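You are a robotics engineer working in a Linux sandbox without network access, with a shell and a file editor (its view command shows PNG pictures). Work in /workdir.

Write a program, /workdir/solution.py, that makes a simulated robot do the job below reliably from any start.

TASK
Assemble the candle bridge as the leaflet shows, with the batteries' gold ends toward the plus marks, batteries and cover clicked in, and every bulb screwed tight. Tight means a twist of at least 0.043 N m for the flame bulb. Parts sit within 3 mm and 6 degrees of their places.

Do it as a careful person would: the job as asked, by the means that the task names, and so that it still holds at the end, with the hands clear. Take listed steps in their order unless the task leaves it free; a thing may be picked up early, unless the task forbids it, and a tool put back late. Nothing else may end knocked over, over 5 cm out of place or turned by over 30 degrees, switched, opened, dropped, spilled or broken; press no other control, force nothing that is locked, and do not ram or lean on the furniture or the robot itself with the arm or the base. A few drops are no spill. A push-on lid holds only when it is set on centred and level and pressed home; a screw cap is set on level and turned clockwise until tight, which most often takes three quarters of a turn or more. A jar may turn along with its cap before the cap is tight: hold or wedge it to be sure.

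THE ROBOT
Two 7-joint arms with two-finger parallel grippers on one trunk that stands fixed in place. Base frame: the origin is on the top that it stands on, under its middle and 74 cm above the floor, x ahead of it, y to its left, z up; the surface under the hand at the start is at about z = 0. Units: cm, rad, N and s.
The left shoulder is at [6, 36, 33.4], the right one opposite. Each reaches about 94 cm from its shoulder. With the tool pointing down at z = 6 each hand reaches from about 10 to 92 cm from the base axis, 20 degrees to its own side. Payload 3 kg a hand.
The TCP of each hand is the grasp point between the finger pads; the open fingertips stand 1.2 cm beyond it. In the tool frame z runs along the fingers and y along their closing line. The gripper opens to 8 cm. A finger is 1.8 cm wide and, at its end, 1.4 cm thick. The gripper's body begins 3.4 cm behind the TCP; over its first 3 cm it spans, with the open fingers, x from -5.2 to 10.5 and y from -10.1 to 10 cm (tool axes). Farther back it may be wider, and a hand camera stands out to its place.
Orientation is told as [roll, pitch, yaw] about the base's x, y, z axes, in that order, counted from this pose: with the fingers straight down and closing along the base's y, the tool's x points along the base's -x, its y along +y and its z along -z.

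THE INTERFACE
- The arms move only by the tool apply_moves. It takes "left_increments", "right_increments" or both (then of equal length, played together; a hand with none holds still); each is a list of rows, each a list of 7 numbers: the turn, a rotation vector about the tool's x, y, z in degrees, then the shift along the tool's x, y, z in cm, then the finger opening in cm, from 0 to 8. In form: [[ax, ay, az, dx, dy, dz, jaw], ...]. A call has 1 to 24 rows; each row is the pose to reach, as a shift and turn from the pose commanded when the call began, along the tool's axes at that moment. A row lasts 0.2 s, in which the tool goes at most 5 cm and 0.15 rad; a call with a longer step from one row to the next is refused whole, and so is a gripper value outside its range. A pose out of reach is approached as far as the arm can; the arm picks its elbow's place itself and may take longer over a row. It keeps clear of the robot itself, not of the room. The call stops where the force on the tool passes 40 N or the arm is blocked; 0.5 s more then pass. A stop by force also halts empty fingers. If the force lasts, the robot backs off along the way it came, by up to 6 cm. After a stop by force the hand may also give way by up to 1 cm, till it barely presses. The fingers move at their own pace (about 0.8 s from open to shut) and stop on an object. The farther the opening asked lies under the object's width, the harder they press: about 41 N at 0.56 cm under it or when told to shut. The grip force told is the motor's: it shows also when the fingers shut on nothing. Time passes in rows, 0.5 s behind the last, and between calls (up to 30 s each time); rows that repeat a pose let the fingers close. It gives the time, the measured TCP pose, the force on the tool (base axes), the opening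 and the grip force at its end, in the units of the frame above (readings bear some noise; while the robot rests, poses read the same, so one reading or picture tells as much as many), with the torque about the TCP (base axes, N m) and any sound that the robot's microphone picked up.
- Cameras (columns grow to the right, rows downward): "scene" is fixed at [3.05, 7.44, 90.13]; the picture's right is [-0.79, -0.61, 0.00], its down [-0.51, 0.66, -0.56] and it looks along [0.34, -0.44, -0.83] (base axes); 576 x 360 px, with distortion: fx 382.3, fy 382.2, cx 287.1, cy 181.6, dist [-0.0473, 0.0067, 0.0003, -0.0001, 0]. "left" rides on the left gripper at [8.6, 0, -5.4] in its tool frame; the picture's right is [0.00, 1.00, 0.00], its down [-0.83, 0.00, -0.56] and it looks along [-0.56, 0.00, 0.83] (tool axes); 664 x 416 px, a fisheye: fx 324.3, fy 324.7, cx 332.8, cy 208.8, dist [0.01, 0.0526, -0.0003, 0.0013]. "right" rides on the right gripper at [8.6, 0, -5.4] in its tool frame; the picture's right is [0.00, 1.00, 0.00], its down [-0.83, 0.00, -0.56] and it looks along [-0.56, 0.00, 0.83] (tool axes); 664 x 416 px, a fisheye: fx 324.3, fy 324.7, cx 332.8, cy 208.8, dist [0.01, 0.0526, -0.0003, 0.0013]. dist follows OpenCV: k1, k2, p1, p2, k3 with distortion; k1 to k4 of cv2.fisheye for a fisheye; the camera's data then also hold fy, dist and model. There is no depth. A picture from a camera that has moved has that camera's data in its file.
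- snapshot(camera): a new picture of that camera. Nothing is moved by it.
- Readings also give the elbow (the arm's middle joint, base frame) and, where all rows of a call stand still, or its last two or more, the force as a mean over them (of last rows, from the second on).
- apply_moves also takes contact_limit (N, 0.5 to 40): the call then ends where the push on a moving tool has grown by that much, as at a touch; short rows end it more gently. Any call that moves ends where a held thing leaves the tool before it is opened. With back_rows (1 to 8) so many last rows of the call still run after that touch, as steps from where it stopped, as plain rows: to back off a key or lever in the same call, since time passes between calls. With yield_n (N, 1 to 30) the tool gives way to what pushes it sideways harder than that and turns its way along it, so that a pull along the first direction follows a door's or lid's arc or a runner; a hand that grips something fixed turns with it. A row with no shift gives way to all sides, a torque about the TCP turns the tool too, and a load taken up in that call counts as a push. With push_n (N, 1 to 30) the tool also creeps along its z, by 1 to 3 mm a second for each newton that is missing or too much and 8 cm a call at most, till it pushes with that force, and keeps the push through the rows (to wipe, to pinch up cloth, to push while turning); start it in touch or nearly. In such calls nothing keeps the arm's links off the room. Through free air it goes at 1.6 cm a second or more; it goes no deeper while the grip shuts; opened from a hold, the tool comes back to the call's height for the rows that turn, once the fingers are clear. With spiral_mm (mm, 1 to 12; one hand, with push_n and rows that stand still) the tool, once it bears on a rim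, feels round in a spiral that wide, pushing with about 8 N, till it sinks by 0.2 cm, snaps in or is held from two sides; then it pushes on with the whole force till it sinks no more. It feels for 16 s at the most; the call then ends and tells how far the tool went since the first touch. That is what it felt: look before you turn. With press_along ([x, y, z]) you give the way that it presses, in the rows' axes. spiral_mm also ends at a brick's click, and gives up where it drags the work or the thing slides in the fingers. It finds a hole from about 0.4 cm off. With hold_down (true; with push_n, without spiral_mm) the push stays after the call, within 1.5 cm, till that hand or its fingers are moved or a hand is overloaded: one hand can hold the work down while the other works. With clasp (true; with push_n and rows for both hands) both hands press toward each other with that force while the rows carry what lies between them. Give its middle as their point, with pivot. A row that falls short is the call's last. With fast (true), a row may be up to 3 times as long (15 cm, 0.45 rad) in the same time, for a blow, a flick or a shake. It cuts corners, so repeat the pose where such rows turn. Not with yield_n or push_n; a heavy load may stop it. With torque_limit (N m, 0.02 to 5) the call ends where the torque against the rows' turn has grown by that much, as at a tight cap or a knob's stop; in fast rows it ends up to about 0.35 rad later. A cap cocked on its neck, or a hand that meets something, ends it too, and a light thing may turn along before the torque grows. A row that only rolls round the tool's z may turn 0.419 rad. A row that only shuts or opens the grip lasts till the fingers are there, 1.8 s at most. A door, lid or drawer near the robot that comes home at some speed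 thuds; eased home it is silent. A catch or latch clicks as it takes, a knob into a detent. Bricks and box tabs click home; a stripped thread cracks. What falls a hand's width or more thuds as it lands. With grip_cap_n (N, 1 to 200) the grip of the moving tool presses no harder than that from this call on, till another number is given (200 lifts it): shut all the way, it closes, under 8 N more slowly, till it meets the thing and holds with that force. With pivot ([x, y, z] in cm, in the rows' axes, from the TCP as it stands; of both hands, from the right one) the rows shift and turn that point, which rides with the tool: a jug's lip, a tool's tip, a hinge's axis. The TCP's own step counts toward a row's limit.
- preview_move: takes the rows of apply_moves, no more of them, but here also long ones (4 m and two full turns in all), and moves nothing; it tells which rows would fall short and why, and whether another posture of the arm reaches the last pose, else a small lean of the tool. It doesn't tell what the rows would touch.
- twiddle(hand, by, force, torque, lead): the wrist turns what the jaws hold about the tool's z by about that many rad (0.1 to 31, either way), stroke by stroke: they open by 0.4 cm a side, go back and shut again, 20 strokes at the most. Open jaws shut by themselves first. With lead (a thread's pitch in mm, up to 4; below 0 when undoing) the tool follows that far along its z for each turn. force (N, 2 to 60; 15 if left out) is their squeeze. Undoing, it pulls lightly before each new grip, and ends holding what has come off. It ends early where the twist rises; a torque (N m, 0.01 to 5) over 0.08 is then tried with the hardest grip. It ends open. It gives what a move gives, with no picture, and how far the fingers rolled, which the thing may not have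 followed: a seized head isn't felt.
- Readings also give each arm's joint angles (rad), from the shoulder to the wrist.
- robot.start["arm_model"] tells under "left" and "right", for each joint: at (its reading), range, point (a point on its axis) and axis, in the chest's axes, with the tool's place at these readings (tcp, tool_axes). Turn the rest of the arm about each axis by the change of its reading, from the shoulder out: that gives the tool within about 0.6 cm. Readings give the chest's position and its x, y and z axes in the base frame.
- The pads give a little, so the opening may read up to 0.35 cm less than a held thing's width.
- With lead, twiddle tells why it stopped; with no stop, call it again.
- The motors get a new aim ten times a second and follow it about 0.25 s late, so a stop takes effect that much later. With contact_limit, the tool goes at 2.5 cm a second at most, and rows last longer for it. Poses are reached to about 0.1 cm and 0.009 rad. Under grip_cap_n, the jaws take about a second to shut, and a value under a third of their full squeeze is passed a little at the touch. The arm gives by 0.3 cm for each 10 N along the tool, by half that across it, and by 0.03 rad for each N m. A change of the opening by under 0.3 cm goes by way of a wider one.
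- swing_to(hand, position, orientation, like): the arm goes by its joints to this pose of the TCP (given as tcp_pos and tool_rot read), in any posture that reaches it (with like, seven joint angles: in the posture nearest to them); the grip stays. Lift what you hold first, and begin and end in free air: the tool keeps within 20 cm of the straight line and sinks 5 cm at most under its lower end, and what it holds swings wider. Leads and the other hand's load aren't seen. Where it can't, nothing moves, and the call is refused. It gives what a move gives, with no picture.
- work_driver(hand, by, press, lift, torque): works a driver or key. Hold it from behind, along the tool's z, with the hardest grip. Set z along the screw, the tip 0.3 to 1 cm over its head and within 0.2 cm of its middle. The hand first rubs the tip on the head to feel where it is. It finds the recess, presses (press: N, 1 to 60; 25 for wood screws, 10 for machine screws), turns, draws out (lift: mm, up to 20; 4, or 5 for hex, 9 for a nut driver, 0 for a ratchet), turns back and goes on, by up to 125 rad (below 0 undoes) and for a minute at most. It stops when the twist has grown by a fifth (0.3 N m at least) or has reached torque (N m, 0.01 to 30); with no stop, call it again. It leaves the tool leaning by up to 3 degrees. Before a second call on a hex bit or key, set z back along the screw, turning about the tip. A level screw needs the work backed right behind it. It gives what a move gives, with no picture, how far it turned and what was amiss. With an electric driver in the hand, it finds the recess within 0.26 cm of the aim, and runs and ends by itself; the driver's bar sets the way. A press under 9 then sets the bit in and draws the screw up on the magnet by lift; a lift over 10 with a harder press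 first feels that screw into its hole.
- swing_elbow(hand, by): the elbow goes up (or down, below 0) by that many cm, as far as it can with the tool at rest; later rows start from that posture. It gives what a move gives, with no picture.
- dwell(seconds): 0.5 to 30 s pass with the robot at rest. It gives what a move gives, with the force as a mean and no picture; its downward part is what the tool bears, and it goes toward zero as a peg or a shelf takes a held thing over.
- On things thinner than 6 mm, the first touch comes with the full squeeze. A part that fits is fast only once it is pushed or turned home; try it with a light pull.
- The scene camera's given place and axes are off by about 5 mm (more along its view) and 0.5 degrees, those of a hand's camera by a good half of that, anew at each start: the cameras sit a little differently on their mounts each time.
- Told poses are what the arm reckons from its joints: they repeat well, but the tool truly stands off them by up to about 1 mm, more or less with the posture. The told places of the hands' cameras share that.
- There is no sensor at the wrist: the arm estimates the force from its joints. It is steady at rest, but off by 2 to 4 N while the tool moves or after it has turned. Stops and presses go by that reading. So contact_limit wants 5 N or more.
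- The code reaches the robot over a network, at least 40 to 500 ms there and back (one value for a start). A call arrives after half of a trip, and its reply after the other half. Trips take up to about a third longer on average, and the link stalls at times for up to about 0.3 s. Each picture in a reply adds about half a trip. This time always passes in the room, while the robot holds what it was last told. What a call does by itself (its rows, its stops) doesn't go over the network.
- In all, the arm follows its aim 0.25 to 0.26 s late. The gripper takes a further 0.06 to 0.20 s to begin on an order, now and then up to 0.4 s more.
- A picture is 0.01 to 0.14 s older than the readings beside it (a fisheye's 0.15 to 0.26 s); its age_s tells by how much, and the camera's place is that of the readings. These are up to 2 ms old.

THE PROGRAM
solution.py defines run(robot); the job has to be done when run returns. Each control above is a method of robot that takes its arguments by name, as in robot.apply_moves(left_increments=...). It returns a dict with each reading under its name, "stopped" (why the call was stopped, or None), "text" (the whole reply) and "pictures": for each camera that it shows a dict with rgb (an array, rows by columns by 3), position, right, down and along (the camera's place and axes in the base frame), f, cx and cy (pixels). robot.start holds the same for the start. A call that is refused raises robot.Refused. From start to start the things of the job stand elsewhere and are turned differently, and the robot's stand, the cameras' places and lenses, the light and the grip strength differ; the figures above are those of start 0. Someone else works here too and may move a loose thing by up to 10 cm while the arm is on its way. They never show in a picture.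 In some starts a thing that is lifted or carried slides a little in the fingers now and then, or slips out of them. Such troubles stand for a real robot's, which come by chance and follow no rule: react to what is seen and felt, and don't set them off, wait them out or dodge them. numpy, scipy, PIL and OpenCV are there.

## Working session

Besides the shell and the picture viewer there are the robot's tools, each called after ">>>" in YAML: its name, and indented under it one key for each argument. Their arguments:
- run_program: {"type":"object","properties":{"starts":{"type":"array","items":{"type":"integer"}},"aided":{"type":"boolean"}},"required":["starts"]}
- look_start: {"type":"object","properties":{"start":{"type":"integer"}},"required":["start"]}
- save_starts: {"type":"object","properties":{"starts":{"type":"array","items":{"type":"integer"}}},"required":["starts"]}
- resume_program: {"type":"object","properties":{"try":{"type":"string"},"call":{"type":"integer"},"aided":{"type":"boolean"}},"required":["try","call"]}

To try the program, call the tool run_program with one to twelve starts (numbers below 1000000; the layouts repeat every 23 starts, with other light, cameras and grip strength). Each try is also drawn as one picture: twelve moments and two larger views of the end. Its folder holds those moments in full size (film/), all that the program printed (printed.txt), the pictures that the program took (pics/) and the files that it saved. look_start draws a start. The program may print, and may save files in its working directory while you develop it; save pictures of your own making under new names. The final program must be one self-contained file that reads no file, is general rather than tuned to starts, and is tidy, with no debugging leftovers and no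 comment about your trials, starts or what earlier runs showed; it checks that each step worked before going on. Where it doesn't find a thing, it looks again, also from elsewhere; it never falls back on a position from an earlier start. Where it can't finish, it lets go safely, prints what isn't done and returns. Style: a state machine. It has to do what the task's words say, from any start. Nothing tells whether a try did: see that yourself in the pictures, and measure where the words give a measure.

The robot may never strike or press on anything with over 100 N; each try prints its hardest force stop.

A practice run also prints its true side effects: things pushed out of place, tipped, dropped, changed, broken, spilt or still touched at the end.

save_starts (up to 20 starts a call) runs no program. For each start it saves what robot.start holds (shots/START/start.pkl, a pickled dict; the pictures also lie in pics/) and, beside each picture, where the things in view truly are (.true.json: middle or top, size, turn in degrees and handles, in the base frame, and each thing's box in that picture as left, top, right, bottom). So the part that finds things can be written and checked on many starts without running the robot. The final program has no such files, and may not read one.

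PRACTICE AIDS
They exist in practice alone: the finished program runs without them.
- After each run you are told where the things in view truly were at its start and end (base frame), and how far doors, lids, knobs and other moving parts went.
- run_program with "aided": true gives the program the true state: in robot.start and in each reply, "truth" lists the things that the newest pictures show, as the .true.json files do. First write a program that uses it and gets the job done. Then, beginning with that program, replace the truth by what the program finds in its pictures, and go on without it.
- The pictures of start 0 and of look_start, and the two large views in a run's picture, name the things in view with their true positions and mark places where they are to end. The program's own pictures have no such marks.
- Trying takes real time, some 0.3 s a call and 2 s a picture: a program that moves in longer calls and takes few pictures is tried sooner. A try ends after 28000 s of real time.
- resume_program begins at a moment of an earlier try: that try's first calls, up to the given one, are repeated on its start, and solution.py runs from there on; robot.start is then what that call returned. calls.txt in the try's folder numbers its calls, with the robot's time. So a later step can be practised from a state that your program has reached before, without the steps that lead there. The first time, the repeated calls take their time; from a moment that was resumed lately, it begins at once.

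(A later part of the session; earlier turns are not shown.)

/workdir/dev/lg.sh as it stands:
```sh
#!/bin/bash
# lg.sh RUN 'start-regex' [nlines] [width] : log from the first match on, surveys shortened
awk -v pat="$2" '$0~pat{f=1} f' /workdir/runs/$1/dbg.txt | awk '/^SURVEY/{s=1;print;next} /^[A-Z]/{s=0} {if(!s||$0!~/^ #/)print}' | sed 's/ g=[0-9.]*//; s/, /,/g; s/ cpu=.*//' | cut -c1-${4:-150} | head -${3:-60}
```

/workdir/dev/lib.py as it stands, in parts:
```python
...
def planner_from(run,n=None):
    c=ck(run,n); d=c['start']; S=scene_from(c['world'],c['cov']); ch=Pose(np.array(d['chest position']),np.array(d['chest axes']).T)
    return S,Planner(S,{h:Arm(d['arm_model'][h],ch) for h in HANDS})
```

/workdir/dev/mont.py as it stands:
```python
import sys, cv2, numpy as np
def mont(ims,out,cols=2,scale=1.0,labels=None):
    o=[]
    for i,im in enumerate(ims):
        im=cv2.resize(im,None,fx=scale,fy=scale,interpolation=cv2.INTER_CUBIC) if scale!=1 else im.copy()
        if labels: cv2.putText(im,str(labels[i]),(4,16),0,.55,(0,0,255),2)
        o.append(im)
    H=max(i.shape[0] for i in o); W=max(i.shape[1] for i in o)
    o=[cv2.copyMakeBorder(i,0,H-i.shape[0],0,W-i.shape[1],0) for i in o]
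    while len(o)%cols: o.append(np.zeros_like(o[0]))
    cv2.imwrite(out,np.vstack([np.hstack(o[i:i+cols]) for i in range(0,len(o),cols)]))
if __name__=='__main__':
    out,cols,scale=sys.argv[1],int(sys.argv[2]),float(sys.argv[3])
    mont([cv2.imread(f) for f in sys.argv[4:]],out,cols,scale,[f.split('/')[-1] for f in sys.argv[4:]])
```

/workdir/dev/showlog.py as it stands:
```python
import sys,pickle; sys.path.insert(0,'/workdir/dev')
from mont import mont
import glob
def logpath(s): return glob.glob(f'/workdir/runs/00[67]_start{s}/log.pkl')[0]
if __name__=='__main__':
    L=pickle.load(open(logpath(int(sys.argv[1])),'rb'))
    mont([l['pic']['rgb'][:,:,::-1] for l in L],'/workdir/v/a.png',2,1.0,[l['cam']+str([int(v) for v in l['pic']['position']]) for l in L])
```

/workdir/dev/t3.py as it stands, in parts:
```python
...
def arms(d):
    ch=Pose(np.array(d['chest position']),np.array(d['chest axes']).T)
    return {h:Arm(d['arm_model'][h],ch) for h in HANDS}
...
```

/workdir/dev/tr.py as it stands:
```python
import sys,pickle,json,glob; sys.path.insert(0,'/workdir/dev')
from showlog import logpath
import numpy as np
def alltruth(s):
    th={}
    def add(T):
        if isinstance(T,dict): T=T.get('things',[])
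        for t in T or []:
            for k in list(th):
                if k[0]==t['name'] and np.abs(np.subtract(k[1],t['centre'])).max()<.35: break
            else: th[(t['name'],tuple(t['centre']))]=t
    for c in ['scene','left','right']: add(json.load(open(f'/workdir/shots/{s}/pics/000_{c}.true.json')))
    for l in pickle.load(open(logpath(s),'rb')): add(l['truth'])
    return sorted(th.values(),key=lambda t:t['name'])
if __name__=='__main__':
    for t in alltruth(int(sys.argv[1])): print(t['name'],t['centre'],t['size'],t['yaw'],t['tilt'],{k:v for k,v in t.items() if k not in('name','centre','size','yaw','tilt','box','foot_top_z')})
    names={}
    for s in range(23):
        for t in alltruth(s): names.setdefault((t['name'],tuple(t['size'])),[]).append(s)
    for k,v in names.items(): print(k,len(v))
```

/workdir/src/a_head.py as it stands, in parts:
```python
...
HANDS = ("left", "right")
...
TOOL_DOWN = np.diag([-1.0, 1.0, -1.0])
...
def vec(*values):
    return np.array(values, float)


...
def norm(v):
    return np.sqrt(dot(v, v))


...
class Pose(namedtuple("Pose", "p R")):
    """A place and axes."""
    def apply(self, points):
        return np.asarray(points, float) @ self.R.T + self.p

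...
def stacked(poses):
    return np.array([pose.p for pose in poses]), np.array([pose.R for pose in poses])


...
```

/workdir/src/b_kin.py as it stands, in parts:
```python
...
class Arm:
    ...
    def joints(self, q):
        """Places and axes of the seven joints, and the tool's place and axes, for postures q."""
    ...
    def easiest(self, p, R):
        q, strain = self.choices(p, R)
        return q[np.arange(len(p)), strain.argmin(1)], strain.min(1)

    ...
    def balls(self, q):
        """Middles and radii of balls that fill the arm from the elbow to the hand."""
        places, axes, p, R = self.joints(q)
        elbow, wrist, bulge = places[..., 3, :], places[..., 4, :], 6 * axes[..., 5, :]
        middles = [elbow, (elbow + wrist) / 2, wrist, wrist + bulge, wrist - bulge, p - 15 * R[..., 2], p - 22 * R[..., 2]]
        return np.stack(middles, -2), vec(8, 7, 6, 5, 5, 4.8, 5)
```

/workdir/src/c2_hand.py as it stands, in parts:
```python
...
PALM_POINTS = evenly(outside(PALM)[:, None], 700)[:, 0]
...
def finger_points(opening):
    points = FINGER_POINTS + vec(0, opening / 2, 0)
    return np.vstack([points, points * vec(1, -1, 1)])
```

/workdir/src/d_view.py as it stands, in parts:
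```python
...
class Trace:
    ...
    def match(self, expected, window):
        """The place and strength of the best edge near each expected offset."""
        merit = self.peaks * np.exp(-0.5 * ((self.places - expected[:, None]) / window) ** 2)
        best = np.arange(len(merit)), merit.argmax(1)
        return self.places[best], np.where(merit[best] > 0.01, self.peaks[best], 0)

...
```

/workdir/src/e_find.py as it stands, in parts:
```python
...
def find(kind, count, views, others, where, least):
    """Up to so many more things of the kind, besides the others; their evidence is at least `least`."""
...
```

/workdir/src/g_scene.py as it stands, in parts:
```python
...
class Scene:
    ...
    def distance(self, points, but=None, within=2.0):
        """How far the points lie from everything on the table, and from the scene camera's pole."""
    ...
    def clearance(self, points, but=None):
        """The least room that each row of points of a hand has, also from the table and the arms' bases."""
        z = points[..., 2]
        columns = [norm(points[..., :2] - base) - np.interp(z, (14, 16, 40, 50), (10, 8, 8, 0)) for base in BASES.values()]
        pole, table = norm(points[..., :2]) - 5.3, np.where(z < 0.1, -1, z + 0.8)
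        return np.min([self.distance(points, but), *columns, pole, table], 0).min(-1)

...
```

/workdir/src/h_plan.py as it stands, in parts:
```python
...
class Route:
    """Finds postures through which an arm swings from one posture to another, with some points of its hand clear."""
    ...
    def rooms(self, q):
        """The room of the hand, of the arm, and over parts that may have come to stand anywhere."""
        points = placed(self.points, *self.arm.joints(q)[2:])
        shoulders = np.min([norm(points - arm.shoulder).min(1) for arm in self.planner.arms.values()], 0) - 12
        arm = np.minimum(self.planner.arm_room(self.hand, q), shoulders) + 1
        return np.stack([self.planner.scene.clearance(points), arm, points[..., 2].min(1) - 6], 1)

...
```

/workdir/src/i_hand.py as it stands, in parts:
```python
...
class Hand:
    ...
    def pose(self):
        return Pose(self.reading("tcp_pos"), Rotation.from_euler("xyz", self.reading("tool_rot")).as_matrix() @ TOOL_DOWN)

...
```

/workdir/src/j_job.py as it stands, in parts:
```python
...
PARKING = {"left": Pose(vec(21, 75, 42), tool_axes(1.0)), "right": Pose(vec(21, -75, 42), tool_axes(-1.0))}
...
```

View /workdir/runs/026_start9/film.png

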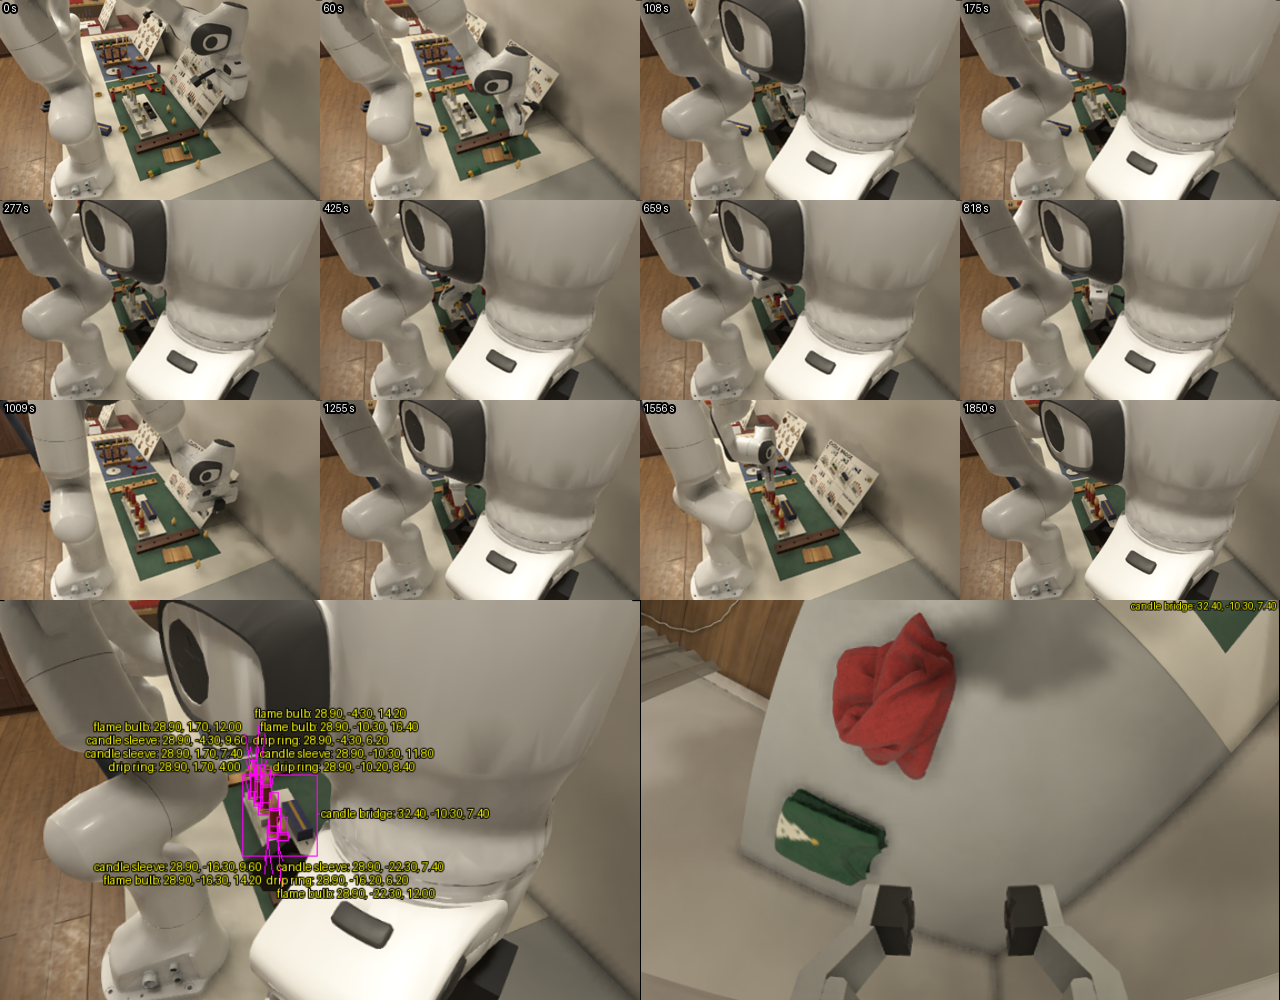

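```bash
cd /workdir; dev/lg.sh 026_start9 '^INSERT cover' 42 160; dev/lg.sh 026_start9 '^INSERT bulb' 40 190
```

```text
INSERT cover at +0 cm
 #127 apply* l t=207 p=[36.79,-13.12,6.71] r=[0.0,-0.01,-1.55] F=[0.6,-0.7,0.5] o=3.98  
 #128 apply* l t=209 p=[36.77,-13.1,5.23] r=[0.0,-0.0,-1.55] F=[0.7,2.5,0.1] o=3.98  
RELEASE cover at +0 cm
 #129 apply l t=210 p=[36.68,-13.21,5.25] r=[0.0,-0.01,-1.55] F=[-3.0,2.2,-0.5] o=4.62  
 #130 apply l t=212 p=[36.73,-13.18,12.28] r=[0.0,-0.01,-1.55] F=[0.0,2.1,-1.0] o=4.58  
CHECK cover at +0 cm
 #132 snap 27 
   bridge agree=0.67 p=[32.6,-10.26,-0.0] err=[-0.1,-0.06,-0.0] tilt=0 yaw=90.6/91.0
   cover ev=0.78 p=[36.18,-10.12,2.89] ax=[-0.01,-0.01,1.0]  off=[-0.03,0.1,0.15]
PRESS cover at +0 cm
 #133 swing l t=215 p=[56.14,11.23,25.42] r=[0.02,0.01,-0.91] F=[-0.5,1.6,-0.5] o=4.58 [0.5,0.1,-0.0,2.1,-0.0,0.9,-0.4] 
 #134 swing l t=217 p=[56.15,40.76,37.32] r=[0.02,0.0,-0.27] F=[-1.2,0.8,-1.2] o=4.58 [-0.0,-0.2,-0.1,2.2,-0.0,1.2,-0.3] 
 #135 swing l t=220 p=[21.01,75.03,41.97] r=[0.0,-0.0,1.0] F=[-2.7,5.2,-0.6] o=4.58 [-1.0,-0.5,-0.1,2.3,-0.1,1.3,-0.1] 
 #136 swing r t=222 p=[49.03,-46.91,25.98] r=[0.12,-0.03,1.11] F=[-2.7,-0.3,-0.4] o=5.98 [-0.3,-0.2,0.1,2.4,0.1,1.0,-1.4] 
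 #137 swing r t=225 p=[37.33,-10.23,10.76] r=[0.0,-0.26,-3.13] F=[0.4,0.7,-0.1] o=5.98 [0.3,0.1,0.3,2.6,0.2,0.7,-2.7] 
 #138 apply r t=228 p=[37.35,-10.25,10.76] r=[0.0,-0.26,-3.13] F=[0.5,0.9,0.2] o=0.0  
 #139 apply r t=229 p=[37.48,-10.11,7.71] r=[-0.0,-0.26,-3.13] F=[0.4,1.1,0.8] o=0.0  
 #140 apply* r t=232 p=[37.38,-10.22,5.75] r=[0.0,-0.26,-3.13] F=[0.3,-0.1,1.0] o=0.0  ['heard: snap']
 #141 apply r t=233 p=[37.32,-10.21,7.68] r=[0.0,-0.26,-3.13] F=[0.1,0.1,-1.7] o=0.0  
 #142 apply r t=235 p=[37.23,-10.23,12.73] r=[0.0,-0.26,-3.13] F=[0.2,-0.3,-1.6] o=6.01  
  TROUBLE the cover at +0 cm did not click in
RECOVER cover at +0 cm
 #144 apply r t=237 p=[37.24,-10.22,12.7] r=[0.0,-0.26,-3.13] F=[0.1,-0.2,-1.2] o=7.01  
 #145 apply r t=239 p=[37.37,-10.28,20.77] r=[0.0,-0.26,-3.13] F=[-0.1,0.1,-0.7] o=7.01  
CHOOSE cover at +0 cm
CHECK cover at +0 cm
 #146 swing r t=242 p=[47.2,-46.55,31.3] r=[0.12,-0.04,1.09] F=[-2.1,-1.1,-1.5] o=7.01 [-0.3,-0.3,0.0,2.4,0.1,1.1,-1.4] 
 #147 swing r t=244 p=[20.99,-75.03,41.98] r=[-0.0,0.0,-1.0] F=[-7.2,-6.6,-1.9] o=7.01 [-1.0,-0.5,-0.2,2.3,-0.1,1.3,-0.1] 
 #148 swing l t=248 p=[55.79,41.24,31.91] r=[0.03,0.02,-0.67] F=[-3.1,1.4,-0.1] o=4.58 [-0.1,-0.1,-0.0,2.3,-0.0,1.0,-0.7] 
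 #149 swing l t=251 p=[36.22,-10.19,19.17] r=[-0.0,-0.0,-2.34] F=[1.0,0.6,0.5] o=4.58 [0.9,0.2,0.1,2.2,-0.0,0.7,-1.3] 
 #150 swing l t=252 p=[36.26,-10.25,11.94] r=[-0.0,-0.0,-2.34] F=[1.5,1.0,0.6] o=4.58 [0.9,0.4,0.1,2.2,-0.1,0.6,-1.3] 
 #152 snap 28 
   bridge agree=0.71 p=[32.61,-10.24,-0.03] err=[-0.09,-0.04,-0.03] tilt=0 yaw=90.8/91.0
   cover ev=0.55 p=[36.19,-10.21,2.67] ax=[0.0,-0.01,1.0]  off=[-0.02,-0.02,-0.06]
PRESS cover at +0 cm
 #153 swing l t=256 p=[37.38,-10.11,10.74] r=[-0.0,-0.26,-3.13] F=[0.5,-0.5,-0.4] o=4.58 [0.6,0.5,0.4,2.1,0.1,0.8,-2.3] 
 #154 apply l t=258 p=[37.38,-10.11,10.74] r=[-0.0,-0.26,-3.13] F=[0.8,0.2,-0.6] o=0.0  
 #155 apply l t=259 p=[37.44,-10.16,7.69] r=[0.0,-0.26,-3.13] F=[0.6,0.7,0.2] o=0.0  
 #156 apply* l t=263 p=[37.38,-10.2,5.71] r=[0.0,-0.26,-3.13] F=[0.0,-0.1,0.5] o=0.0  
 #157 apply l t=265 p=[37.33,-10.21,7.68] r=[0.0,-0.26,-3.13] F=[-0.1,0.3,-1.0] o=0.0  
 #158 apply l t=266 p=[37.3,-10.26,12.73] r=[-0.0,-0.26,-3.13] F=[0.2,-0.1,-1.0] o=6.0  
INSERT bulb at -12 cm
 #500 apply* l t=803 p=[29.38,-22.24,12.78] r=[-0.0,-0.02,-2.35] F=[2.8,-1.6,-0.9] o=1.91  
SCREW bulb at -12 cm
 #501 twidd l t=810 p=[29.37,-22.31,12.72] r=[0.01,-0.0,2.74] F=[1.3,-0.7,-1.4] o=3.11  ['fingers rolled: 1.204']
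 #502 apply l t=811 p=[29.4,-22.27,12.86] r=[-0.0,-0.02,-2.34] F=[1.6,-0.8,-2.5] o=3.11  
 #503 twidd l t=818 p=[29.3,-22.38,12.78] r=[0.02,-0.01,2.72] F=[0.2,-1.3,-1.5] o=3.1  ['fingers rolled: 1.204']
 #504 apply l t=820 p=[29.4,-22.28,12.74] r=[-0.0,-0.02,-2.34] F=[1.5,-2.3,-1.2] o=3.1  
 #505 twidd l t=827 p=[29.38,-22.45,12.68] r=[0.02,-0.0,2.74] F=[2.1,-2.2,-1.5] o=3.12  ['fingers rolled: 1.204']
 #506 apply l t=829 p=[29.42,-22.23,12.71] r=[-0.0,-0.02,-2.35] F=[0.8,-3.7,-1.6] o=3.12  
 #507 twidd l t=836 p=[29.4,-22.45,12.75] r=[0.02,-0.01,2.73] F=[0.4,-0.9,-3.0] o=3.14  ['fingers rolled: 1.204']
 #508 apply l t=838 p=[29.45,-22.22,12.64] r=[0.0,-0.02,-2.34] F=[0.6,-1.5,-0.7] o=3.14  
 #509 twidd l t=845 p=[29.44,-22.39,12.6] r=[0.01,-0.01,2.73] F=[-0.1,-2.9,-1.9] o=3.11  ['fingers rolled: 1.204']
 #510 apply l t=847 p=[29.28,-22.3,12.63] r=[0.0,-0.02,-2.34] F=[0.7,-2.3,-1.7] o=3.11  
 #511 twidd l t=854 p=[29.28,-22.4,12.6] r=[0.02,-0.0,2.74] F=[1.6,-0.8,-2.2] o=3.11  ['fingers rolled: 1.204']
 #512 apply l t=856 p=[29.38,-22.26,12.67] r=[-0.01,-0.02,-2.34] F=[0.5,-2.8,-2.9] o=3.11  
 #513 twidd l t=863 p=[29.35,-22.4,12.61] r=[0.02,-0.01,2.73] F=[0.8,-1.9,-1.0] o=3.14  ['fingers rolled: 1.204']
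 #514 apply l t=865 p=[29.4,-22.24,12.57] r=[0.0,-0.02,-2.35] F=[1.0,-1.4,-2.4] o=3.14  
 #515 twidd l t=872 p=[29.31,-22.46,12.53] r=[0.02,-0.01,2.73] F=[0.0,-1.3,-2.2] o=3.14  ['fingers rolled: 1.204']
 #516 apply l t=873 p=[29.43,-22.21,12.56] r=[0.0,-0.02,-2.34] F=[1.3,-0.5,-2.7] o=3.14  
 #517 twidd l t=881 p=[29.36,-22.49,12.55] r=[0.01,-0.01,2.73] F=[0.9,-1.9,-1.6] o=3.1  ['fingers rolled: 1.204']
 #518 apply l t=883 p=[29.41,-22.28,12.62] r=[0.0,-0.02,-2.34] F=[1.0,-1.9,-1.4] o=3.1  
 #519 twidd l t=890 p=[29.3,-22.5,12.55] r=[0.02,-0.01,2.73] F=[0.3,-1.6,-2.1] o=3.1  ['fingers rolled: 1.204']
 #520 apply l t=892 p=[29.43,-22.22,12.5] r=[-0.0,-0.02,-2.34] F=[2.1,-2.3,-1.9] o=3.1  
 #521 twidd l t=900 p=[29.4,-22.51,12.49] r=[0.02,-0.01,2.74] F=[1.1,-0.9,-2.3] o=3.14  ['fingers rolled: 1.204']
 #522 apply l t=901 p=[29.41,-22.28,12.42] r=[-0.0,-0.02,-2.34] F=[-0.3,-0.1,-1.6] o=3.14  
 #523 twidd l t=908 p=[29.28,-22.46,12.4] r=[0.01,-0.0,2.73] F=[0.4,-0.4,-0.6] o=3.14  ['fingers rolled: 1.204']
 #524 apply l t=910 p=[29.38,-22.23,12.53] r=[-0.0,-0.02,-2.34] F=[1.8,-2.9,-1.9] o=3.14  
 #525 twidd l t=918 p=[29.35,-22.5,12.47] r=[0.02,-0.02,2.74] F=[2.1,-3.1,-2.9] o=2.99  ['fingers rolled: 1.204']
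 #526 apply l t=919 p=[29.32,-22.25,12.39] r=[0.0,-0.02,-2.35] F=[0.8,-1.8,-2.8] o=2.99  
 #527 twidd l t=927 p=[29.31,-22.52,12.33] r=[0.02,-0.0,2.73] F=[1.4,-3.1,-1.5] o=3.12  ['fingers rolled: 1.204']
 #528 apply l t=929 p=[29.36,-22.27,12.44] r=[-0.0,-0.02,-2.34] F=[0.6,-2.1,-1.4] o=3.12  
 #529 twidd l t=936 p=[29.27,-22.49,12.4] r=[0.02,-0.01,2.74] F=[2.0,-2.2,-2.1] o=3.14  ['fingers rolled: 1.204']
 #530 apply l t=937 p=[29.37,-22.24,12.32] r=[0.0,-0.02,-2.34] F=[0.1,-2.1,-2.1] o=3.14  
 #531 twidd l t=952 p=[29.12,-22.25,12.32] r=[0.0,-0.02,-2.55] F=[0.3,-1.4,-0.6] o=3.11  ['fingers rolled: 0.925','stopped: the twist at the wrist rose to the torque asked for']
 apply_moves REFUSED sed: row 1 steps farther than a row can; nothing m 0.0 0.0
  TROUBLE apply_moves was refused: row 1 steps farther than a row can; nothing moved
RECOVER bulb at -12 cm
 #533 apply l t=954 p=[29.12,-22.25,12.31] r=[0.0,-0.02,-2.55] F=[0.3,-2.0,-0.7] o=4.11  
 #534 apply l t=956 p=[29.11,-22.21,20.28] r=[0.0,-0.02,-2.55] F=[0.3,-2.1,-2.0] o=4.11  
CHOOSE bulb at -12 cm
```

```bash
cd /workdir; grep -h heard runs/026_*/dbg.txt | sed 's/.*\[.heard/heard/' | sort | uniq -c; for s in 9 1 2; do awk '/^SCREW/{n=0;s=$4} /twidd/{n++; if($0~/stopped/){match($0,/rolled: [0-9.]+/); printf "%s:%d(%s) ",s,n,substr($0,RSTART+8,RLENGTH-8)}} END{print ""}' runs/026_start$s/dbg.txt; done; awk '/^CHOOSE drip ring at \+12/{c++} c>=1' runs/026_start20/dbg.txt | grep -v "snap\|^ #.*swing.*\] $" | sed 's/ g=[0-9.]*//; s/, /,/g; s/ cpu=.*//' | cut -c1-170 | head -70
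```

```text
     12 heard: snap']
-12:16(0.925) -12:1(0.035) -12:2(0.017) +12:16(0.384) +12:17(0.017) -6:16(0.384) -6:17(0.035) +6:16(0.559) +6:17(0.035) +0:16(0.559) +0:17(0.035) 
-12:16(0.384) -12:17(0.035) +12:16(0.384) +12:17(0.017) -6:16(0.384) -6:17(0.017) +6:16(0.559) +6:17(0.035) +0:16(0.559) +0:17(0.035) 
-12:16(0.733) -12:1(0.035) -12:2(0.035) +12:16(0.489) +12:17(0.035) -6:16(0.559) -6:17(0.035) +6:16(0.559) +6:17(0.035) +0:16(0.559) +0:17(0.035) 
CHOOSE drip ring at +12 cm
   right cost=0.4 drip ring at [32.1,35.6,0.6] grip=0 seat
LOOK drip ring at -6 cm
 swing_to REFUSED : it found no way there; nothing moved [32.1,35.6,14.4] [1.02,0.93,0.32,1.17,-0.29,1.08,-3.36]
 swing_to REFUSED : it found no way there; nothing moved [32.2,35.9,20.2] [1.0,0.88,0.35,1.12,-0.29,1.19,-3.37]
 #210 apply r t=317 p=[32.21,35.89,20.3] r=[0.0,0.0,-1.57] F=[2.3,0.1,-4.0] o=4.53  
 swing_to REFUSED : it found no way there; nothing moved [32.1,35.6,14.4] [1.02,0.93,0.32,1.17,-0.29,1.08,-3.36]
 swing_to REFUSED : it found no way there; nothing moved [30.9,35.8,16.1] [0.88,0.98,0.59,1.13,-0.51,1.2,-3.28]
 swing_to REFUSED : it found no way there; nothing moved [31.3,35.9,17.9] [0.81,1.01,0.72,1.11,-0.63,1.25,-3.24]
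 #211 apply r t=319 p=[31.24,35.91,17.96] r=[-0.01,-0.02,-1.55] F=[1.6,-0.6,-4.1] o=4.53  
 swing_to REFUSED : it found no way there; nothing moved [30.9,35.8,16.1] [0.88,0.98,0.59,1.13,-0.51,1.2,-3.28]
 swing_to REFUSED : it found no way there; nothing moved [28.8,35.9,15.3] [0.76,1.13,0.92,1.1,-0.83,1.33,-3.19]
 #212 apply r t=320 p=[31.26,35.9,17.94] r=[-0.01,-0.02,-1.55] F=[1.6,-0.8,-4.2] o=4.53  ['right hand out of reach,approached as far as the arm can: row 1 (row 1: the arm
  TROUBLE a pose is out of reach
RECOVER drip ring at -6 cm
 #214 apply r t=322 p=[31.26,35.9,17.94] r=[-0.01,-0.02,-1.55] F=[1.6,-0.9,-4.2] o=5.52  
 #215 apply r t=324 p=[31.24,35.81,25.9] r=[-0.01,-0.02,-1.55] F=[1.0,-0.1,-4.0] o=5.52  
CHOOSE drip ring at -6 cm
   right cost=0.7 drip ring at [32.1,35.6,0.6] grip=0 seat
LOOK drip ring at -6 cm
 swing_to REFUSED : it found no way there; nothing moved [32.1,35.6,14.4] [1.14,0.9,0.12,1.18,-0.11,1.07,1.01]
 swing_to REFUSED : it found no way there; nothing moved [27.9,23.9,19.8] [0.86,0.81,0.56,1.28,-0.4,1.65,-1.01]
 swing_to REFUSED : it found no way there; nothing moved [27.9,23.9,19.8] [0.86,0.81,0.56,1.28,-0.4,1.65,-1.01]
 swing_to REFUSED : it found no way there; nothing moved [27.9,23.9,19.8] [0.86,0.81,0.56,1.28,-0.4,1.65,-1.01]
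 swing_to REFUSED : it found no way there; nothing moved [27.9,23.9,19.8] [0.86,0.81,0.56,1.28,-0.4,1.65,-1.01]
 #220 apply r t=334 p=[27.88,23.92,19.77] r=[0.42,0.23,2.5] F=[0.9,-1.6,-4.4] o=5.52  
 swing_to REFUSED : it found no way there; nothing moved [32.1,35.6,14.4] [1.14,0.9,0.12,1.18,-0.11,1.07,1.01]
 swing_to REFUSED : it found no way there; nothing moved [28.9,29.6,14.9] [0.95,0.89,0.43,1.22,-0.32,1.38,0.03]
 swing_to REFUSED : it found no way there; nothing moved [28.0,26.7,16.9] [0.86,0.88,0.58,1.25,-0.42,1.53,-0.46]
 swing_to REFUSED : it found no way there; nothing moved [27.9,25.3,18.2] [0.81,0.88,0.66,1.26,-0.48,1.61,-0.7]
 #221 apply r t=336 p=[27.83,25.26,18.24] r=[0.33,0.29,2.23] F=[1.5,-1.6,-3.5] o=5.52  
 swing_to REFUSED : it found no way there; nothing moved [28.0,26.7,16.9] [0.86,0.88,0.58,1.25,-0.42,1.53,-0.46]
 #222 apply r t=337 p=[28.03,26.76,16.84] r=[0.22,0.31,1.94] F=[1.1,-1.1,-5.7] o=5.52  
 swing_to REFUSED : it found no way there; nothing moved [28.9,29.6,14.9] [0.95,0.89,0.43,1.22,-0.32,1.38,0.03]
 swing_to REFUSED : it found no way there; nothing moved [26.9,27.8,14.1] [0.78,1.0,0.75,1.22,-0.57,1.53,-0.13]
 #223 apply r t=339 p=[27.28,27.52,14.75] r=[0.17,0.34,1.74] F=[1.7,-1.9,-4.2] o=5.52  ['right hand out of reach,approached as far as the arm can: row 2 (row 2: the arm w
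  TROUBLE a pose is out of reach
RECOVER drip ring at -6 cm
 #225 apply r t=341 p=[27.24,27.5,14.74] r=[0.17,0.34,1.75] F=[1.3,-1.7,-3.8] o=6.54  
 #226 apply r t=342 p=[27.24,27.56,19.04] r=[0.17,0.34,1.75] F=[0.0,-1.1,-4.9] o=6.54  ['right hand out of reach,approached as far as the arm can: row 3 (row 3: the arm w
CHOOSE drip ring at -6 cm
   right cost=0.8 drip ring at [32.1,35.6,0.6] grip=0 seat
LOOK drip ring at -6 cm
 swing_to REFUSED : it found no way there; nothing moved [33.2,35.1,17.9] [1.14,0.82,0.11,1.23,-0.12,1.05,-1.29]
 swing_to REFUSED : it found no way there; nothing moved [27.2,26.6,12.3] [0.88,0.87,0.44,1.35,-0.15,1.35,-0.95]
 swing_to REFUSED : it found no way there; nothing moved [27.2,26.6,12.3] [0.88,0.87,0.44,1.35,-0.15,1.35,-0.95]
 #230 apply r t=350 p=[27.3,26.68,12.29] r=[0.4,0.02,2.26] F=[1.7,-0.7,-4.1] o=6.54  
 swing_to REFUSED : it found no way there; nothing moved [33.2,35.1,17.9] [1.14,0.82,0.11,1.23,-0.12,1.05,-1.29]
 swing_to REFUSED : it found no way there; nothing moved [30.3,30.6,13.3] [0.96,0.87,0.35,1.29,-0.2,1.21,-1.09]
 swing_to REFUSED : it found no way there; nothing moved [28.7,28.5,12.3] [0.87,0.89,0.47,1.31,-0.23,1.28,-0.99]
 #231 apply r t=352 p=[28.76,28.45,12.32] r=[0.3,0.0,2.32] F=[0.7,-1.2,-4.0] o=6.54  
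 swing_to REFUSED : it found no way there; nothing moved [30.3,30.6,13.3] [0.96,0.87,0.35,1.29,-0.2,1.21,-1.09]
 #232 apply r t=353 p=[30.17,30.64,13.27] r=[0.2,-0.0,2.4] F=[1.1,-0.8,-4.9] o=6.54  
 swing_to REFUSED : it found no way there; nothing moved [33.2,35.1,17.9] [1.14,0.82,0.11,1.23,-0.12,1.05,-1.29]
 swing_to REFUSED : it found no way there; nothing moved [31.4,32.6,14.1] [0.97,0.88,0.35,1.25,-0.27,1.15,-1.14]
 #233 apply r t=354 p=[31.53,32.55,14.09] r=[0.1,0.0,2.48] F=[1.6,-0.8,-4.2] o=6.54  
 swing_to REFUSED : it found no way there; nothing moved [33.2,35.1,17.9] [1.14,0.82,0.11,1.23,-0.12,1.05,-1.29]
 #234 apply r t=355 p=[33.17,35.11,17.92] r=[-0.04,0.02,2.56] F=[0.9,-0.3,-5.3] o=6.54  
 swing_to REFUSED : it found no way there; nothing moved [32.1,35.6,14.4] [1.15,0.9,0.11,1.18,-0.1,1.07,-1.61]
 swing_to REFUSED : it found no way there; nothing moved [32.0,34.9,14.5] [0.96,0.93,0.41,1.19,-0.37,1.11,-1.34]
 swing_to REFUSED : it found no way there; nothing moved [32.4,35.0,15.8] [0.86,0.94,0.55,1.2,-0.51,1.13,-1.21]
 #235 apply r t=357 p=[32.43,34.9,15.83] r=[-0.0,0.02,2.65] F=[1.6,0.1,-4.6] o=6.54  
 swing_to REFUSED : it found no way there; nothing moved [32.0,34.9,14.5] [0.96,0.93,0.41,1.19,-0.37,1.11,-1.34]
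 swing_to REFUSED : it found no way there; nothing moved [31.5,34.7,14.2] [0.83,0.99,0.62,1.19,-0.58,1.17,-1.22]
 swing_to REFUSED : it found no way there; nothing moved [31.8,34.8,14.7] [0.77,1.02,0.73,1.18,-0.68,1.19,-1.16]
 #236 apply r t=358 p=[31.76,34.89,14.75] r=[0.02,0.02,2.68] F=[1.3,-0.3,-5.1] o=6.54  
 swing_to REFUSED : it found no way there; nothing moved [31.5,34.7,14.2] [0.83,0.99,0.62,1.19,-0.58,1.17,-1.22]
 #237 apply r t=359 p=[31.44,34.72,14.18] r=[0.02,0.02,2.7] F=[1.4,-0.5,-5.9] o=6.54  
 swing_to REFUSED : it found no way there; nothing moved [32.0,34.9,14.5] [0.96,0.93,0.41,1.19,-0.37,1.11,-1.34]
 swing_to REFUSED : it found no way there; nothing moved [29.9,34.4,12.1] [0.8,1.06,0.73,1.18,-0.69,1.22,-1.21]
```

```bash
cd /workdir; grep -h -o "out of reach[^\"]*" runs/026_start20/calls.txt | sort | uniq -c | head; grep -n "^212\|^ *212" runs/026_start20/calls.txt | cut -c1-600; awk '/^CHOOSE drip ring at \+12/{c++} c>=1' runs/026_start20/dbg.txt | grep -v "snap\|REFUSED\|^ #.* $" | sed 's/ g=[0-9.]*//; s/, /,/g; s/ cpu=.*//' | cut -c1-190 | sed -n 14,100p | grep -v "^RECOVER\|^ALIGN\|^INSERT\|^RELEASE\|^CARRY\|^PICK\|held d\|bridge agree"; for s in 9 1 2; do grep -c REFUSED runs/026_start$s/dbg.txt; done
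```

```text
212:212 320.2 s apply_moves
CHOOSE drip ring at -6 cm
   right cost=0.8 drip ring at [32.1,35.6,0.6] grip=0 seat
LOOK drip ring at -6 cm
 #238 apply r t=361 p=[30.75,34.55,13.12] r=[0.05,0.02,2.73] F=[0.9,-0.4,-4.9] o=6.54  ['right hand out of reach,approached as far as the arm can: row 2 (row 2: the arm would meet the other 
  TROUBLE a pose is out of reach
 #241 apply r t=364 p=[30.75,34.54,13.46] r=[0.05,0.02,2.73] F=[1.5,-0.2,-5.7] o=7.53  ['right hand out of reach,approached as far as the arm can: row 1 (row 1: the arm would meet the other 
CHOOSE drip ring at -6 cm
   right cost=0.8 drip ring at [32.1,35.6,0.6] grip=0 seat
LOOK drip ring at -6 cm
 #242 apply r t=367 p=[30.75,34.54,13.43] r=[0.05,0.02,2.73] F=[1.1,-0.4,-6.1] o=7.53  ['right hand out of reach,approached as far as the arm can: row 1 (row 1: the arm would meet the other 
  TROUBLE a pose is out of reach
 #245 apply r t=370 p=[30.74,34.54,13.44] r=[0.05,0.02,2.73] F=[1.3,-0.3,-5.6] o=8.01  ['right hand out of reach,approached as far as the arm can: row 1 (row 1: the arm would meet the other 
CHOOSE drip ring at -6 cm
   left cost=1.0 drip ring at [46.7,-1.6,0.6] grip=0 seat
LOOK drip ring at -6 cm
 #248 swing r t=375 p=[64.89,-16.88,33.54] r=[-0.12,0.46,1.34] F=[-0.3,-1.3,-4.6] o=8.01 [-0.2,0.4,0.7,1.6,-0.7,1.5,-0.7] ['stopped (right hand): the force on the tool passed its limit at 40
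  TROUBLE stopped (right hand): the force on the tool passed its limit at 40 N (the readings are from after the stop); the commanded pose is now the measured one
CHOOSE drip ring at -6 cm
   left cost=1.0 drip ring at [46.7,-1.6,0.6] grip=0 seat
LOOK drip ring at -6 cm
   drip ring ev=0.65 p=[46.75,-1.68,0.55] ax=[-0.0,-0.0,1.0] err=[-0.05,-0.08,-0.05] tilt=0 
   drip ring ev=0.56 p=[46.73,-1.67,0.55] ax=[0.0,-0.0,1.0] err=[-0.07,-0.07,-0.05] tilt=0 
CHECK drip ring at -6 cm
   drip ring ev=0.46 p=[37.57,5.54,6.27] ax=[0.01,0.02,1.0] err=[-0.03,0.04,0.07] tilt=0 off=[0.06,0.04,0.08]
CHOOSE drip ring at -6 cm
   right cost=0.9 drip ring at [32.1,35.6,0.6] grip=0 seat
LOOK drip ring at +6 cm
   drip ring ev=0.53 p=[32.1,35.73,0.55] ax=[-0.0,-0.0,1.0] err=[-0.1,0.03,-0.05] tilt=0 
   drip ring ev=0.55 p=[32.1,35.7,0.55] ax=[-0.0,0.0,1.0] err=[-0.1,-0.0,-0.05] tilt=0 
CHECK drip ring at +6 cm
   drip ring ev=0.41 p=[36.44,-6.51,6.25] ax=[-0.02,-0.02,1.0] err=[-0.06,-0.01,0.05] tilt=0 off=[-0.02,-0.08,0.11]
CHOOSE drip ring at +6 cm
   left cost=3.6 sleeve at [20.0,40.8,2.9] grip=2 ASIDE
LOOK drip ring at +0 cm
   sleeve ev=0.57 p=[20.14,40.87,2.92] ax=[0.0,-0.0,1.0] err=[0.14,0.07,0.02] tilt=0 
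   sleeve ev=0.62 p=[20.13,40.88,2.92] ax=[0.0,0.0,1.0] err=[0.13,0.08,0.02] tilt=0 
   sleeve ev=0.66 p=[12.07,-4.09,2.92] ax=[0.0,0.0,1.0] err=[-0.03,0.01,0.02] tilt=0 
CHOOSE drip ring at +0 cm
   left cost=5.1 drip ring at [22.1,38.8,0.5] grip=0 seat
LOOK drip ring at +0 cm
   drip ring ev=0.00 p=[22.07,38.9,0.55] ax=[0.0,-0.0,1.0] err=[6.17,-1.5,-0.05] tilt=0 
CHOOSE drip ring at +0 cm
SURVEY drip ring at +0 cm
   drip ring ev=-0.00 p=[36.9,-0.52,8.41] ax=[0.0,0.0,1.0] err=[0.4,5.98,2.21] tilt=0 
CHOOSE drip ring at +0 cm
   left cost=1.5 sleeve at [25.7,40.1,2.9] grip=3 ASIDE
LOOK drip ring at +0 cm
   sleeve ev=0.65 p=[25.83,40.01,2.92] ax=[-0.0,0.0,1.0] err=[0.03,0.01,0.02] tilt=0 
   sleeve ev=0.62 p=[25.83,40.02,2.92] ax=[-0.0,-0.0,1.0] err=[0.03,0.02,0.02] tilt=0 
4
7
8
```

```bash
cd /workdir; dev/lg.sh 026_start20 '^ #245' 14 200; cat > dev/t29.py <<'E'
from lib import *
import re
rows=[]
for run in sorted(glob.glob('/workdir/runs/02[16]_*')):
    run=run.split('/')[-1]; S,Pl=planner_from(run); txt=open(f'/workdir/runs/{run}/dbg.txt').read().split('\n'); last={}
    for i,l in enumerate(txt):
        if 'swing_to REFUSED' in l:
            p,q=[np.array(eval(x)) for x in re.findall(r'\[[^\]]*\]',l)[:2]]; h=min(HANDS,key=lambda h:norm(Pl.arms[h].pose(q).p-p)); ok=0
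        elif re.match(r' #\d+ swing',l):
            h='left' if ' l t=' in l else 'right'; q=np.array(eval(re.findall(r'\[[^\]]*\]',l)[3])); ok=1
        else: continue
        A=Pl.arms[h]; O=Pl.arms['left' if h=='right' else 'right']; (qo,),_=O.easiest(*stacked([PARKING['left' if h=='right' else 'right']]))
        ax=O.joints(qo)[1][1]; m,r=A.balls(q); P=A.pose(q); palm=P.apply(PALM_POINTS)
        seg=O.shoulder+np.linspace(-7,7,5)[:,None]*ax
        d=(norm(m[:,None]-seg).min(1)-r); dp=norm(palm[:,None]-seg).min(); dc=(norm(m[:,:2]-O.shoulder[:2])-r).min()
        rows.append((round(min(d.min(),99),1),ok,run[4:],h[0],int(d.argmin()),round(dp,1),round(dc,1),round(norm(palm[:,:2]-O.shoulder[:2]).min(),1),P.p.round(0).tolist()))
seen=set()
for r in sorted(rows):
    k=(r[1],tuple(r[-1]))
    if k in seen: continue
    seen.add(k)
    if r[0]<19 and r[1] or not r[1] and r[0]>11: print(*r)
E
export OMP_NUM_THREADS=1; cd dev; python3 t29.py
```

```text
 #245 apply r t=370 p=[30.74,34.54,13.44] r=[0.05,0.02,2.73] F=[1.3,-0.3,-5.6] o=8.01  ['right hand out of reach,approached as far as the arm can: row 1 (row 1: the arm would meet the other arm; sho']
CHOOSE drip ring at -6 cm
   left cost=1.0 drip ring at [46.7,-1.6,0.6] grip=0 seat
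LOOK drip ring at -6 cm
 #246 swing r t=372 p=[30.81,34.59,30.04] r=[0.04,0.02,2.73] F=[1.2,0.0,-4.8] o=8.01 [0.7,1.2,1.4,0.9,-1.2,1.7,-1.1] 
 #247 swing r t=373 p=[53.04,14.72,32.48] r=[-0.0,0.3,2.13] F=[1.8,-0.6,-4.7] o=8.01 [0.2,0.8,1.1,1.3,-0.9,1.6,-0.9] 
 #248 swing r t=375 p=[64.89,-16.88,33.54] r=[-0.12,0.46,1.34] F=[-0.3,-1.3,-4.6] o=8.01 [-0.2,0.4,0.7,1.6,-0.7,1.5,-0.7] ['stopped (right hand): the force on the tool passed its limit at 40 N (the re
  TROUBLE stopped (right hand): the force on the tool passed its limit at 40 N (the readings are from after the stop); the commanded pose is now the measured one
RECOVER drip ring at -6 cm
 #250 apply r t=377 p=[64.88,-16.6,33.45] r=[-0.1,0.46,1.35] F=[-0.2,-1.0,-4.0] o=8.01  
CHOOSE drip ring at -6 cm
   left cost=1.0 drip ring at [46.7,-1.6,0.6] grip=0 seat
LOOK drip ring at -6 cm
 #251 swing r t=380 p=[47.64,-34.53,33.97] r=[0.24,1.03,1.1] F=[0.7,-1.5,-1.7] o=8.01 [-0.1,0.2,0.4,1.9,-0.5,2.0,-0.6] 
8.3 1 start1 l 6 18.0 12.4 11.9 [7.0, -15.0, 10.0]
8.4 1 start1 l 6 14.7 12.4 12.3 [8.0, -14.0, 14.0]
8.6 1 start20 r 3 12.9 15.5 15.8 [22.0, 23.0, 12.0]
9.0 1 start2 r 6 15.5 14.2 12.6 [16.0, 13.0, 13.0]
9.9 1 start1 l 5 10.1 12.7 11.8 [9.0, -16.0, 19.0]
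10.5 1 start20 r 5 11.4 13.2 17.4 [27.0, 24.0, 22.0]
10.5 1 start20 r 5 12.1 13.2 17.9 [26.0, 21.0, 22.0]
11.2 1 start9 l 5 10.9 14.7 9.9 [9.0, -18.0, 17.0]
11.2 1 start9 l 5 11.8 14.6 10.4 [10.0, -18.0, 17.0]
11.2 1 start9 l 6 13.9 15.5 12.7 [17.0, -15.0, 12.0]
11.9 1 start1 l 4 14.8 18.8 18.2 [34.0, -31.0, 14.0]
11.9 1 start9 r 5 9.1 17.0 13.2 [15.0, 17.0, 17.0]
12.0 1 start9 l 6 10.7 15.7 13.0 [17.0, -15.0, 17.0]
12.3 1 start1 l 6 13.0 18.3 15.8 [21.0, -16.0, 14.0]
12.4 1 start1 l 4 14.2 18.9 19.4 [36.0, -34.0, 19.0]
12.4 1 start20 l 4 13.5 19.0 17.3 [31.0, -26.0, 15.0]
12.5 1 start20 r 3 12.6 19.1 17.5 [21.0, 19.0, 15.0]
12.5 1 start20 r 6 10.5 18.4 13.1 [21.0, 18.0, 15.0]
12.6 1 start20 r 3 15.3 19.1 19.7 [36.0, 34.0, 16.0]
12.8 1 start20 r 3 8.3 13.4 14.2 [30.0, 36.0, 26.0]
13.4 1 start20 r 3 14.7 19.8 19.6 [36.0, 31.0, 18.0]
13.7 1 start1 l 4 13.4 20.1 18.5 [33.0, -29.0, 18.0]
13.9 1 start20 r 5 11.9 13.9 17.6 [27.0, 13.0, 33.0]
13.9 1 start20 r 5 13.6 15.9 18.9 [30.0, 19.0, 25.0]
14.3 1 start20 l 4 11.8 19.1 18.0 [32.0, -27.0, 22.0]
14.5 1 start2 l 6 14.7 18.9 13.6 [14.0, -13.0, 14.0]
14.5 1 start9 l 5 6.5 16.0 12.0 [18.0, -17.0, 29.0]
14.6 1 start9 l 4 10.4 19.5 16.4 [28.0, -21.0, 19.0]
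14.6 1 start9 l 4 15.5 19.5 21.1 [29.0, -23.0, 20.0]
14.6 1 start9 r 3 14.1 17.7 19.7 [33.0, 28.0, 25.0]
14.7 1 start9 l 4 11.2 19.7 17.4 [30.0, -23.0, 20.0]
14.8 1 start9 r 3 13.2 17.6 18.9 [32.0, 29.0, 25.0]
15.0 1 start20 r 3 10.9 17.9 17.4 [35.0, 31.0, 27.0]
15.3 1 start9 l 4 12.4 20.1 17.6 [26.0, -16.0, 18.0]
15.7 1 start20 r 3 18.5 22.1 23.6 [39.0, 28.0, 17.0]
15.8 1 start1 l 5 10.0 20.9 16.6 [28.0, -21.0, 21.0]
15.9 1 start1 r 5 14.4 22.4 20.5 [28.0, 19.0, 18.0]
16.0 1 start1 l 5 10.1 19.5 16.8 [28.0, -21.0, 22.0]
16.0 1 start1 l 5 15.6 21.5 22.1 [29.0, -21.0, 22.0]
16.0 1 start20 l 4 14.4 19.7 20.8 [30.0, -23.0, 23.0]
16.0 1 start9 r 5 14.6 22.4 17.0 [27.0, 23.0, 15.0]
16.4 1 start2 r 6 16.0 21.7 16.5 [19.0, 12.0, 14.0]
16.8 1 start20 r 3 13.6 15.5 19.6 [31.0, 36.0, 30.0]
17.9 1 start2 r 3 19.7 23.4 25.6 [37.0, 22.0, 20.0]
18.2 1 start20 r 5 20.0 21.9 24.0 [19.0, 5.0, 34.0]
37.9 0 start20 l 5 29.4 43.8 35.7 [20.0, -4.0, 34.0]
43.4 0 start2 l 4 42.6 46.4 49.0 [48.0, 4.0, 33.0]
44.1 0 start1 l 6 39.7 48.5 42.3 [13.0, 16.0, 14.0]
46.1 0 start2 r 3 46.7 51.9 51.9 [45.0, -11.0, 17.0]
47.5 0 start2 l 4 54.8 51.2 60.3 [52.0, 18.0, 34.0]
49.6 0 start2 l 1 64.3 49.3 70.4 [48.0, 36.0, 34.0]
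50.0 0 start1 l 5 44.0 54.0 48.6 [17.0, 22.0, 30.0]
50.1 0 start20 l 4 49.1 56.0 53.2 [36.0, 15.0, 11.0]
53.2 0 start1 r 3 58.2 57.9 64.5 [54.0, -24.0, 28.0]
56.6 0 start1 r 1 68.1 56.1 73.9 [54.0, -36.0, 33.0]
56.7 0 start20 l 1 63.3 57.0 68.3 [47.0, 32.0, 18.0]
```

```bash
cd /workdir/dev; export OMP_NUM_THREADS=1; sed -i 's/if r\[0\]<19 and r\[1\] or not r\[1\] and r\[0\]>11: print/if not r[1] and 6<r[0]<12: print/' t29.py; python3 t29.py | tail -22; cat > t30.py <<'E'
from lib import *
S,Pl=planner_from('026_start20',245); A=Pl.arms['right']
print(S.mat.pose.p,S.leaflet.pose.p)
q0=vec(0.2,0.8,1.1,1.3,-0.9,1.6,-0.9); q1=vec(-0.2,0.4,0.7,1.6,-0.7,1.5,-0.7)
P=Pose(vec(64.89,-16.88,33.54),Rotation.from_euler('xyz',[-0.12,0.46,1.34]).as_matrix()@TOOL_DOWN)
pts=P.apply(PALM_POINTS); print(pts.max(0),pts.min(0),S.clearance(pts[None])); m,r=A.balls(q1); print(m,S.distance(m,within=10)-r)
(qp,),_=A.easiest(*stacked([PARKING['right']]))
qs=vec(.7,1.2,1.4,.9,-1.2,1.7,-1.1)
R=Route(Pl,'right',qs,qp,np.vstack([PALM_POINTS,finger_points(8)])); r=R.find(); print(np.array(r))
way=np.linspace(qs,r[0],12); print(np.hstack([A.joints(way)[2],R.rooms(way)]))
E
python3 t30.py
```

```text
7.9 0 start20 r 3 10.7 14.4 12.6 [27.0, 28.0, 14.0]
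7.9 0 start20 r 3 13.1 14.5 17.2 [28.0, 34.0, 14.0]
8.1 0 start20 r 3 11.0 14.5 13.9 [29.0, 30.0, 15.0]
8.3 0 start20 r 3 11.1 14.7 14.7 [31.0, 36.0, 16.0]
8.5 0 start20 r 3 15.5 15.5 17.7 [29.0, 34.0, 13.0]
8.6 0 start20 r 3 15.2 14.5 21.0 [33.0, 35.0, 18.0]
8.8 0 start20 r 3 9.7 14.4 14.6 [28.0, 27.0, 17.0]
9.1 0 start20 r 3 17.3 16.0 20.7 [32.0, 34.0, 14.0]
9.2 0 start20 r 3 16.0 15.9 20.6 [32.0, 33.0, 14.0]
9.2 0 start9 r 3 11.4 15.1 15.7 [30.0, 30.0, 18.0]
9.4 0 start20 l 4 10.0 15.5 14.5 [30.0, -29.0, 17.0]
9.4 0 start20 r 3 15.6 16.2 20.0 [30.0, 30.0, 13.0]
9.5 0 start20 r 3 10.8 14.6 17.1 [28.0, 25.0, 18.0]
9.5 0 start20 r 3 10.9 15.5 15.4 [31.0, 36.0, 18.0]
9.6 0 start20 r 3 16.8 16.3 21.4 [33.0, 35.0, 16.0]
9.7 0 start1 l 4 14.5 16.7 17.7 [34.0, -35.0, 15.0]
10.1 0 start2 r 3 13.2 16.0 17.5 [30.0, 28.0, 18.0]
10.1 0 start20 r 3 11.0 15.2 16.5 [33.0, 36.0, 20.0]
10.3 0 start20 l 4 10.0 16.3 14.8 [30.0, -28.0, 17.0]
10.3 0 start20 r 3 14.9 17.2 19.0 [27.0, 26.0, 12.0]
10.3 0 start20 r 3 15.1 17.1 19.3 [29.0, 29.0, 13.0]
10.4 0 start20 r 3 13.0 14.6 19.1 [28.0, 24.0, 20.0]
[37.662  1.451  0.   ] [54.089  3.66   0.899]
[75.062 -8.469 45.944] [ 54.503 -24.176  34.817] [-1.394]
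[[ 24.791 -34.382  60.059]
 [ 41.957 -25.166  57.589]
 [ 59.123 -15.949  55.119]
 [ 55.584 -11.725  52.746]
 [ 62.661 -20.174  57.493]
 [ 66.361 -14.003  47.791]
 [ 66.194 -10.681  53.951]] [2.    3.    4.    5.    5.    2.507 2.472]
[[ 0.705  1.197  1.401  0.891 -1.199  1.706 -1.103]
 [-0.178  0.374  0.64   1.595 -0.627  1.498 -0.629]
 [-1.061 -0.449 -0.121  2.299 -0.055  1.29  -0.155]
 [-1.061 -0.449 -0.121  2.299 -0.055  1.29  -0.155]]
[[30.981 35.767 29.666  2.     3.    22.36 ]
 [30.981 35.767 29.697  2.     3.    22.39 ]
 [30.981 35.767 29.727  2.     3.    22.421]
 [30.981 35.767 29.757  2.     3.    22.451]
 [30.981 35.767 29.788  2.     3.    22.481]
 [30.981 35.767 29.818  2.     3.    22.512]
 [30.981 35.767 29.848  2.     3.    22.542]
 [30.981 35.767 29.879  2.     3.    22.572]
 [30.981 35.767 29.909  2.     3.    22.603]
 [30.981 35.767 29.939  2.     3.    22.633]
 [30.981 35.767 29.97   2.     3.    22.663]
 [30.981 35.767 30.     2.     3.    22.694]]
```

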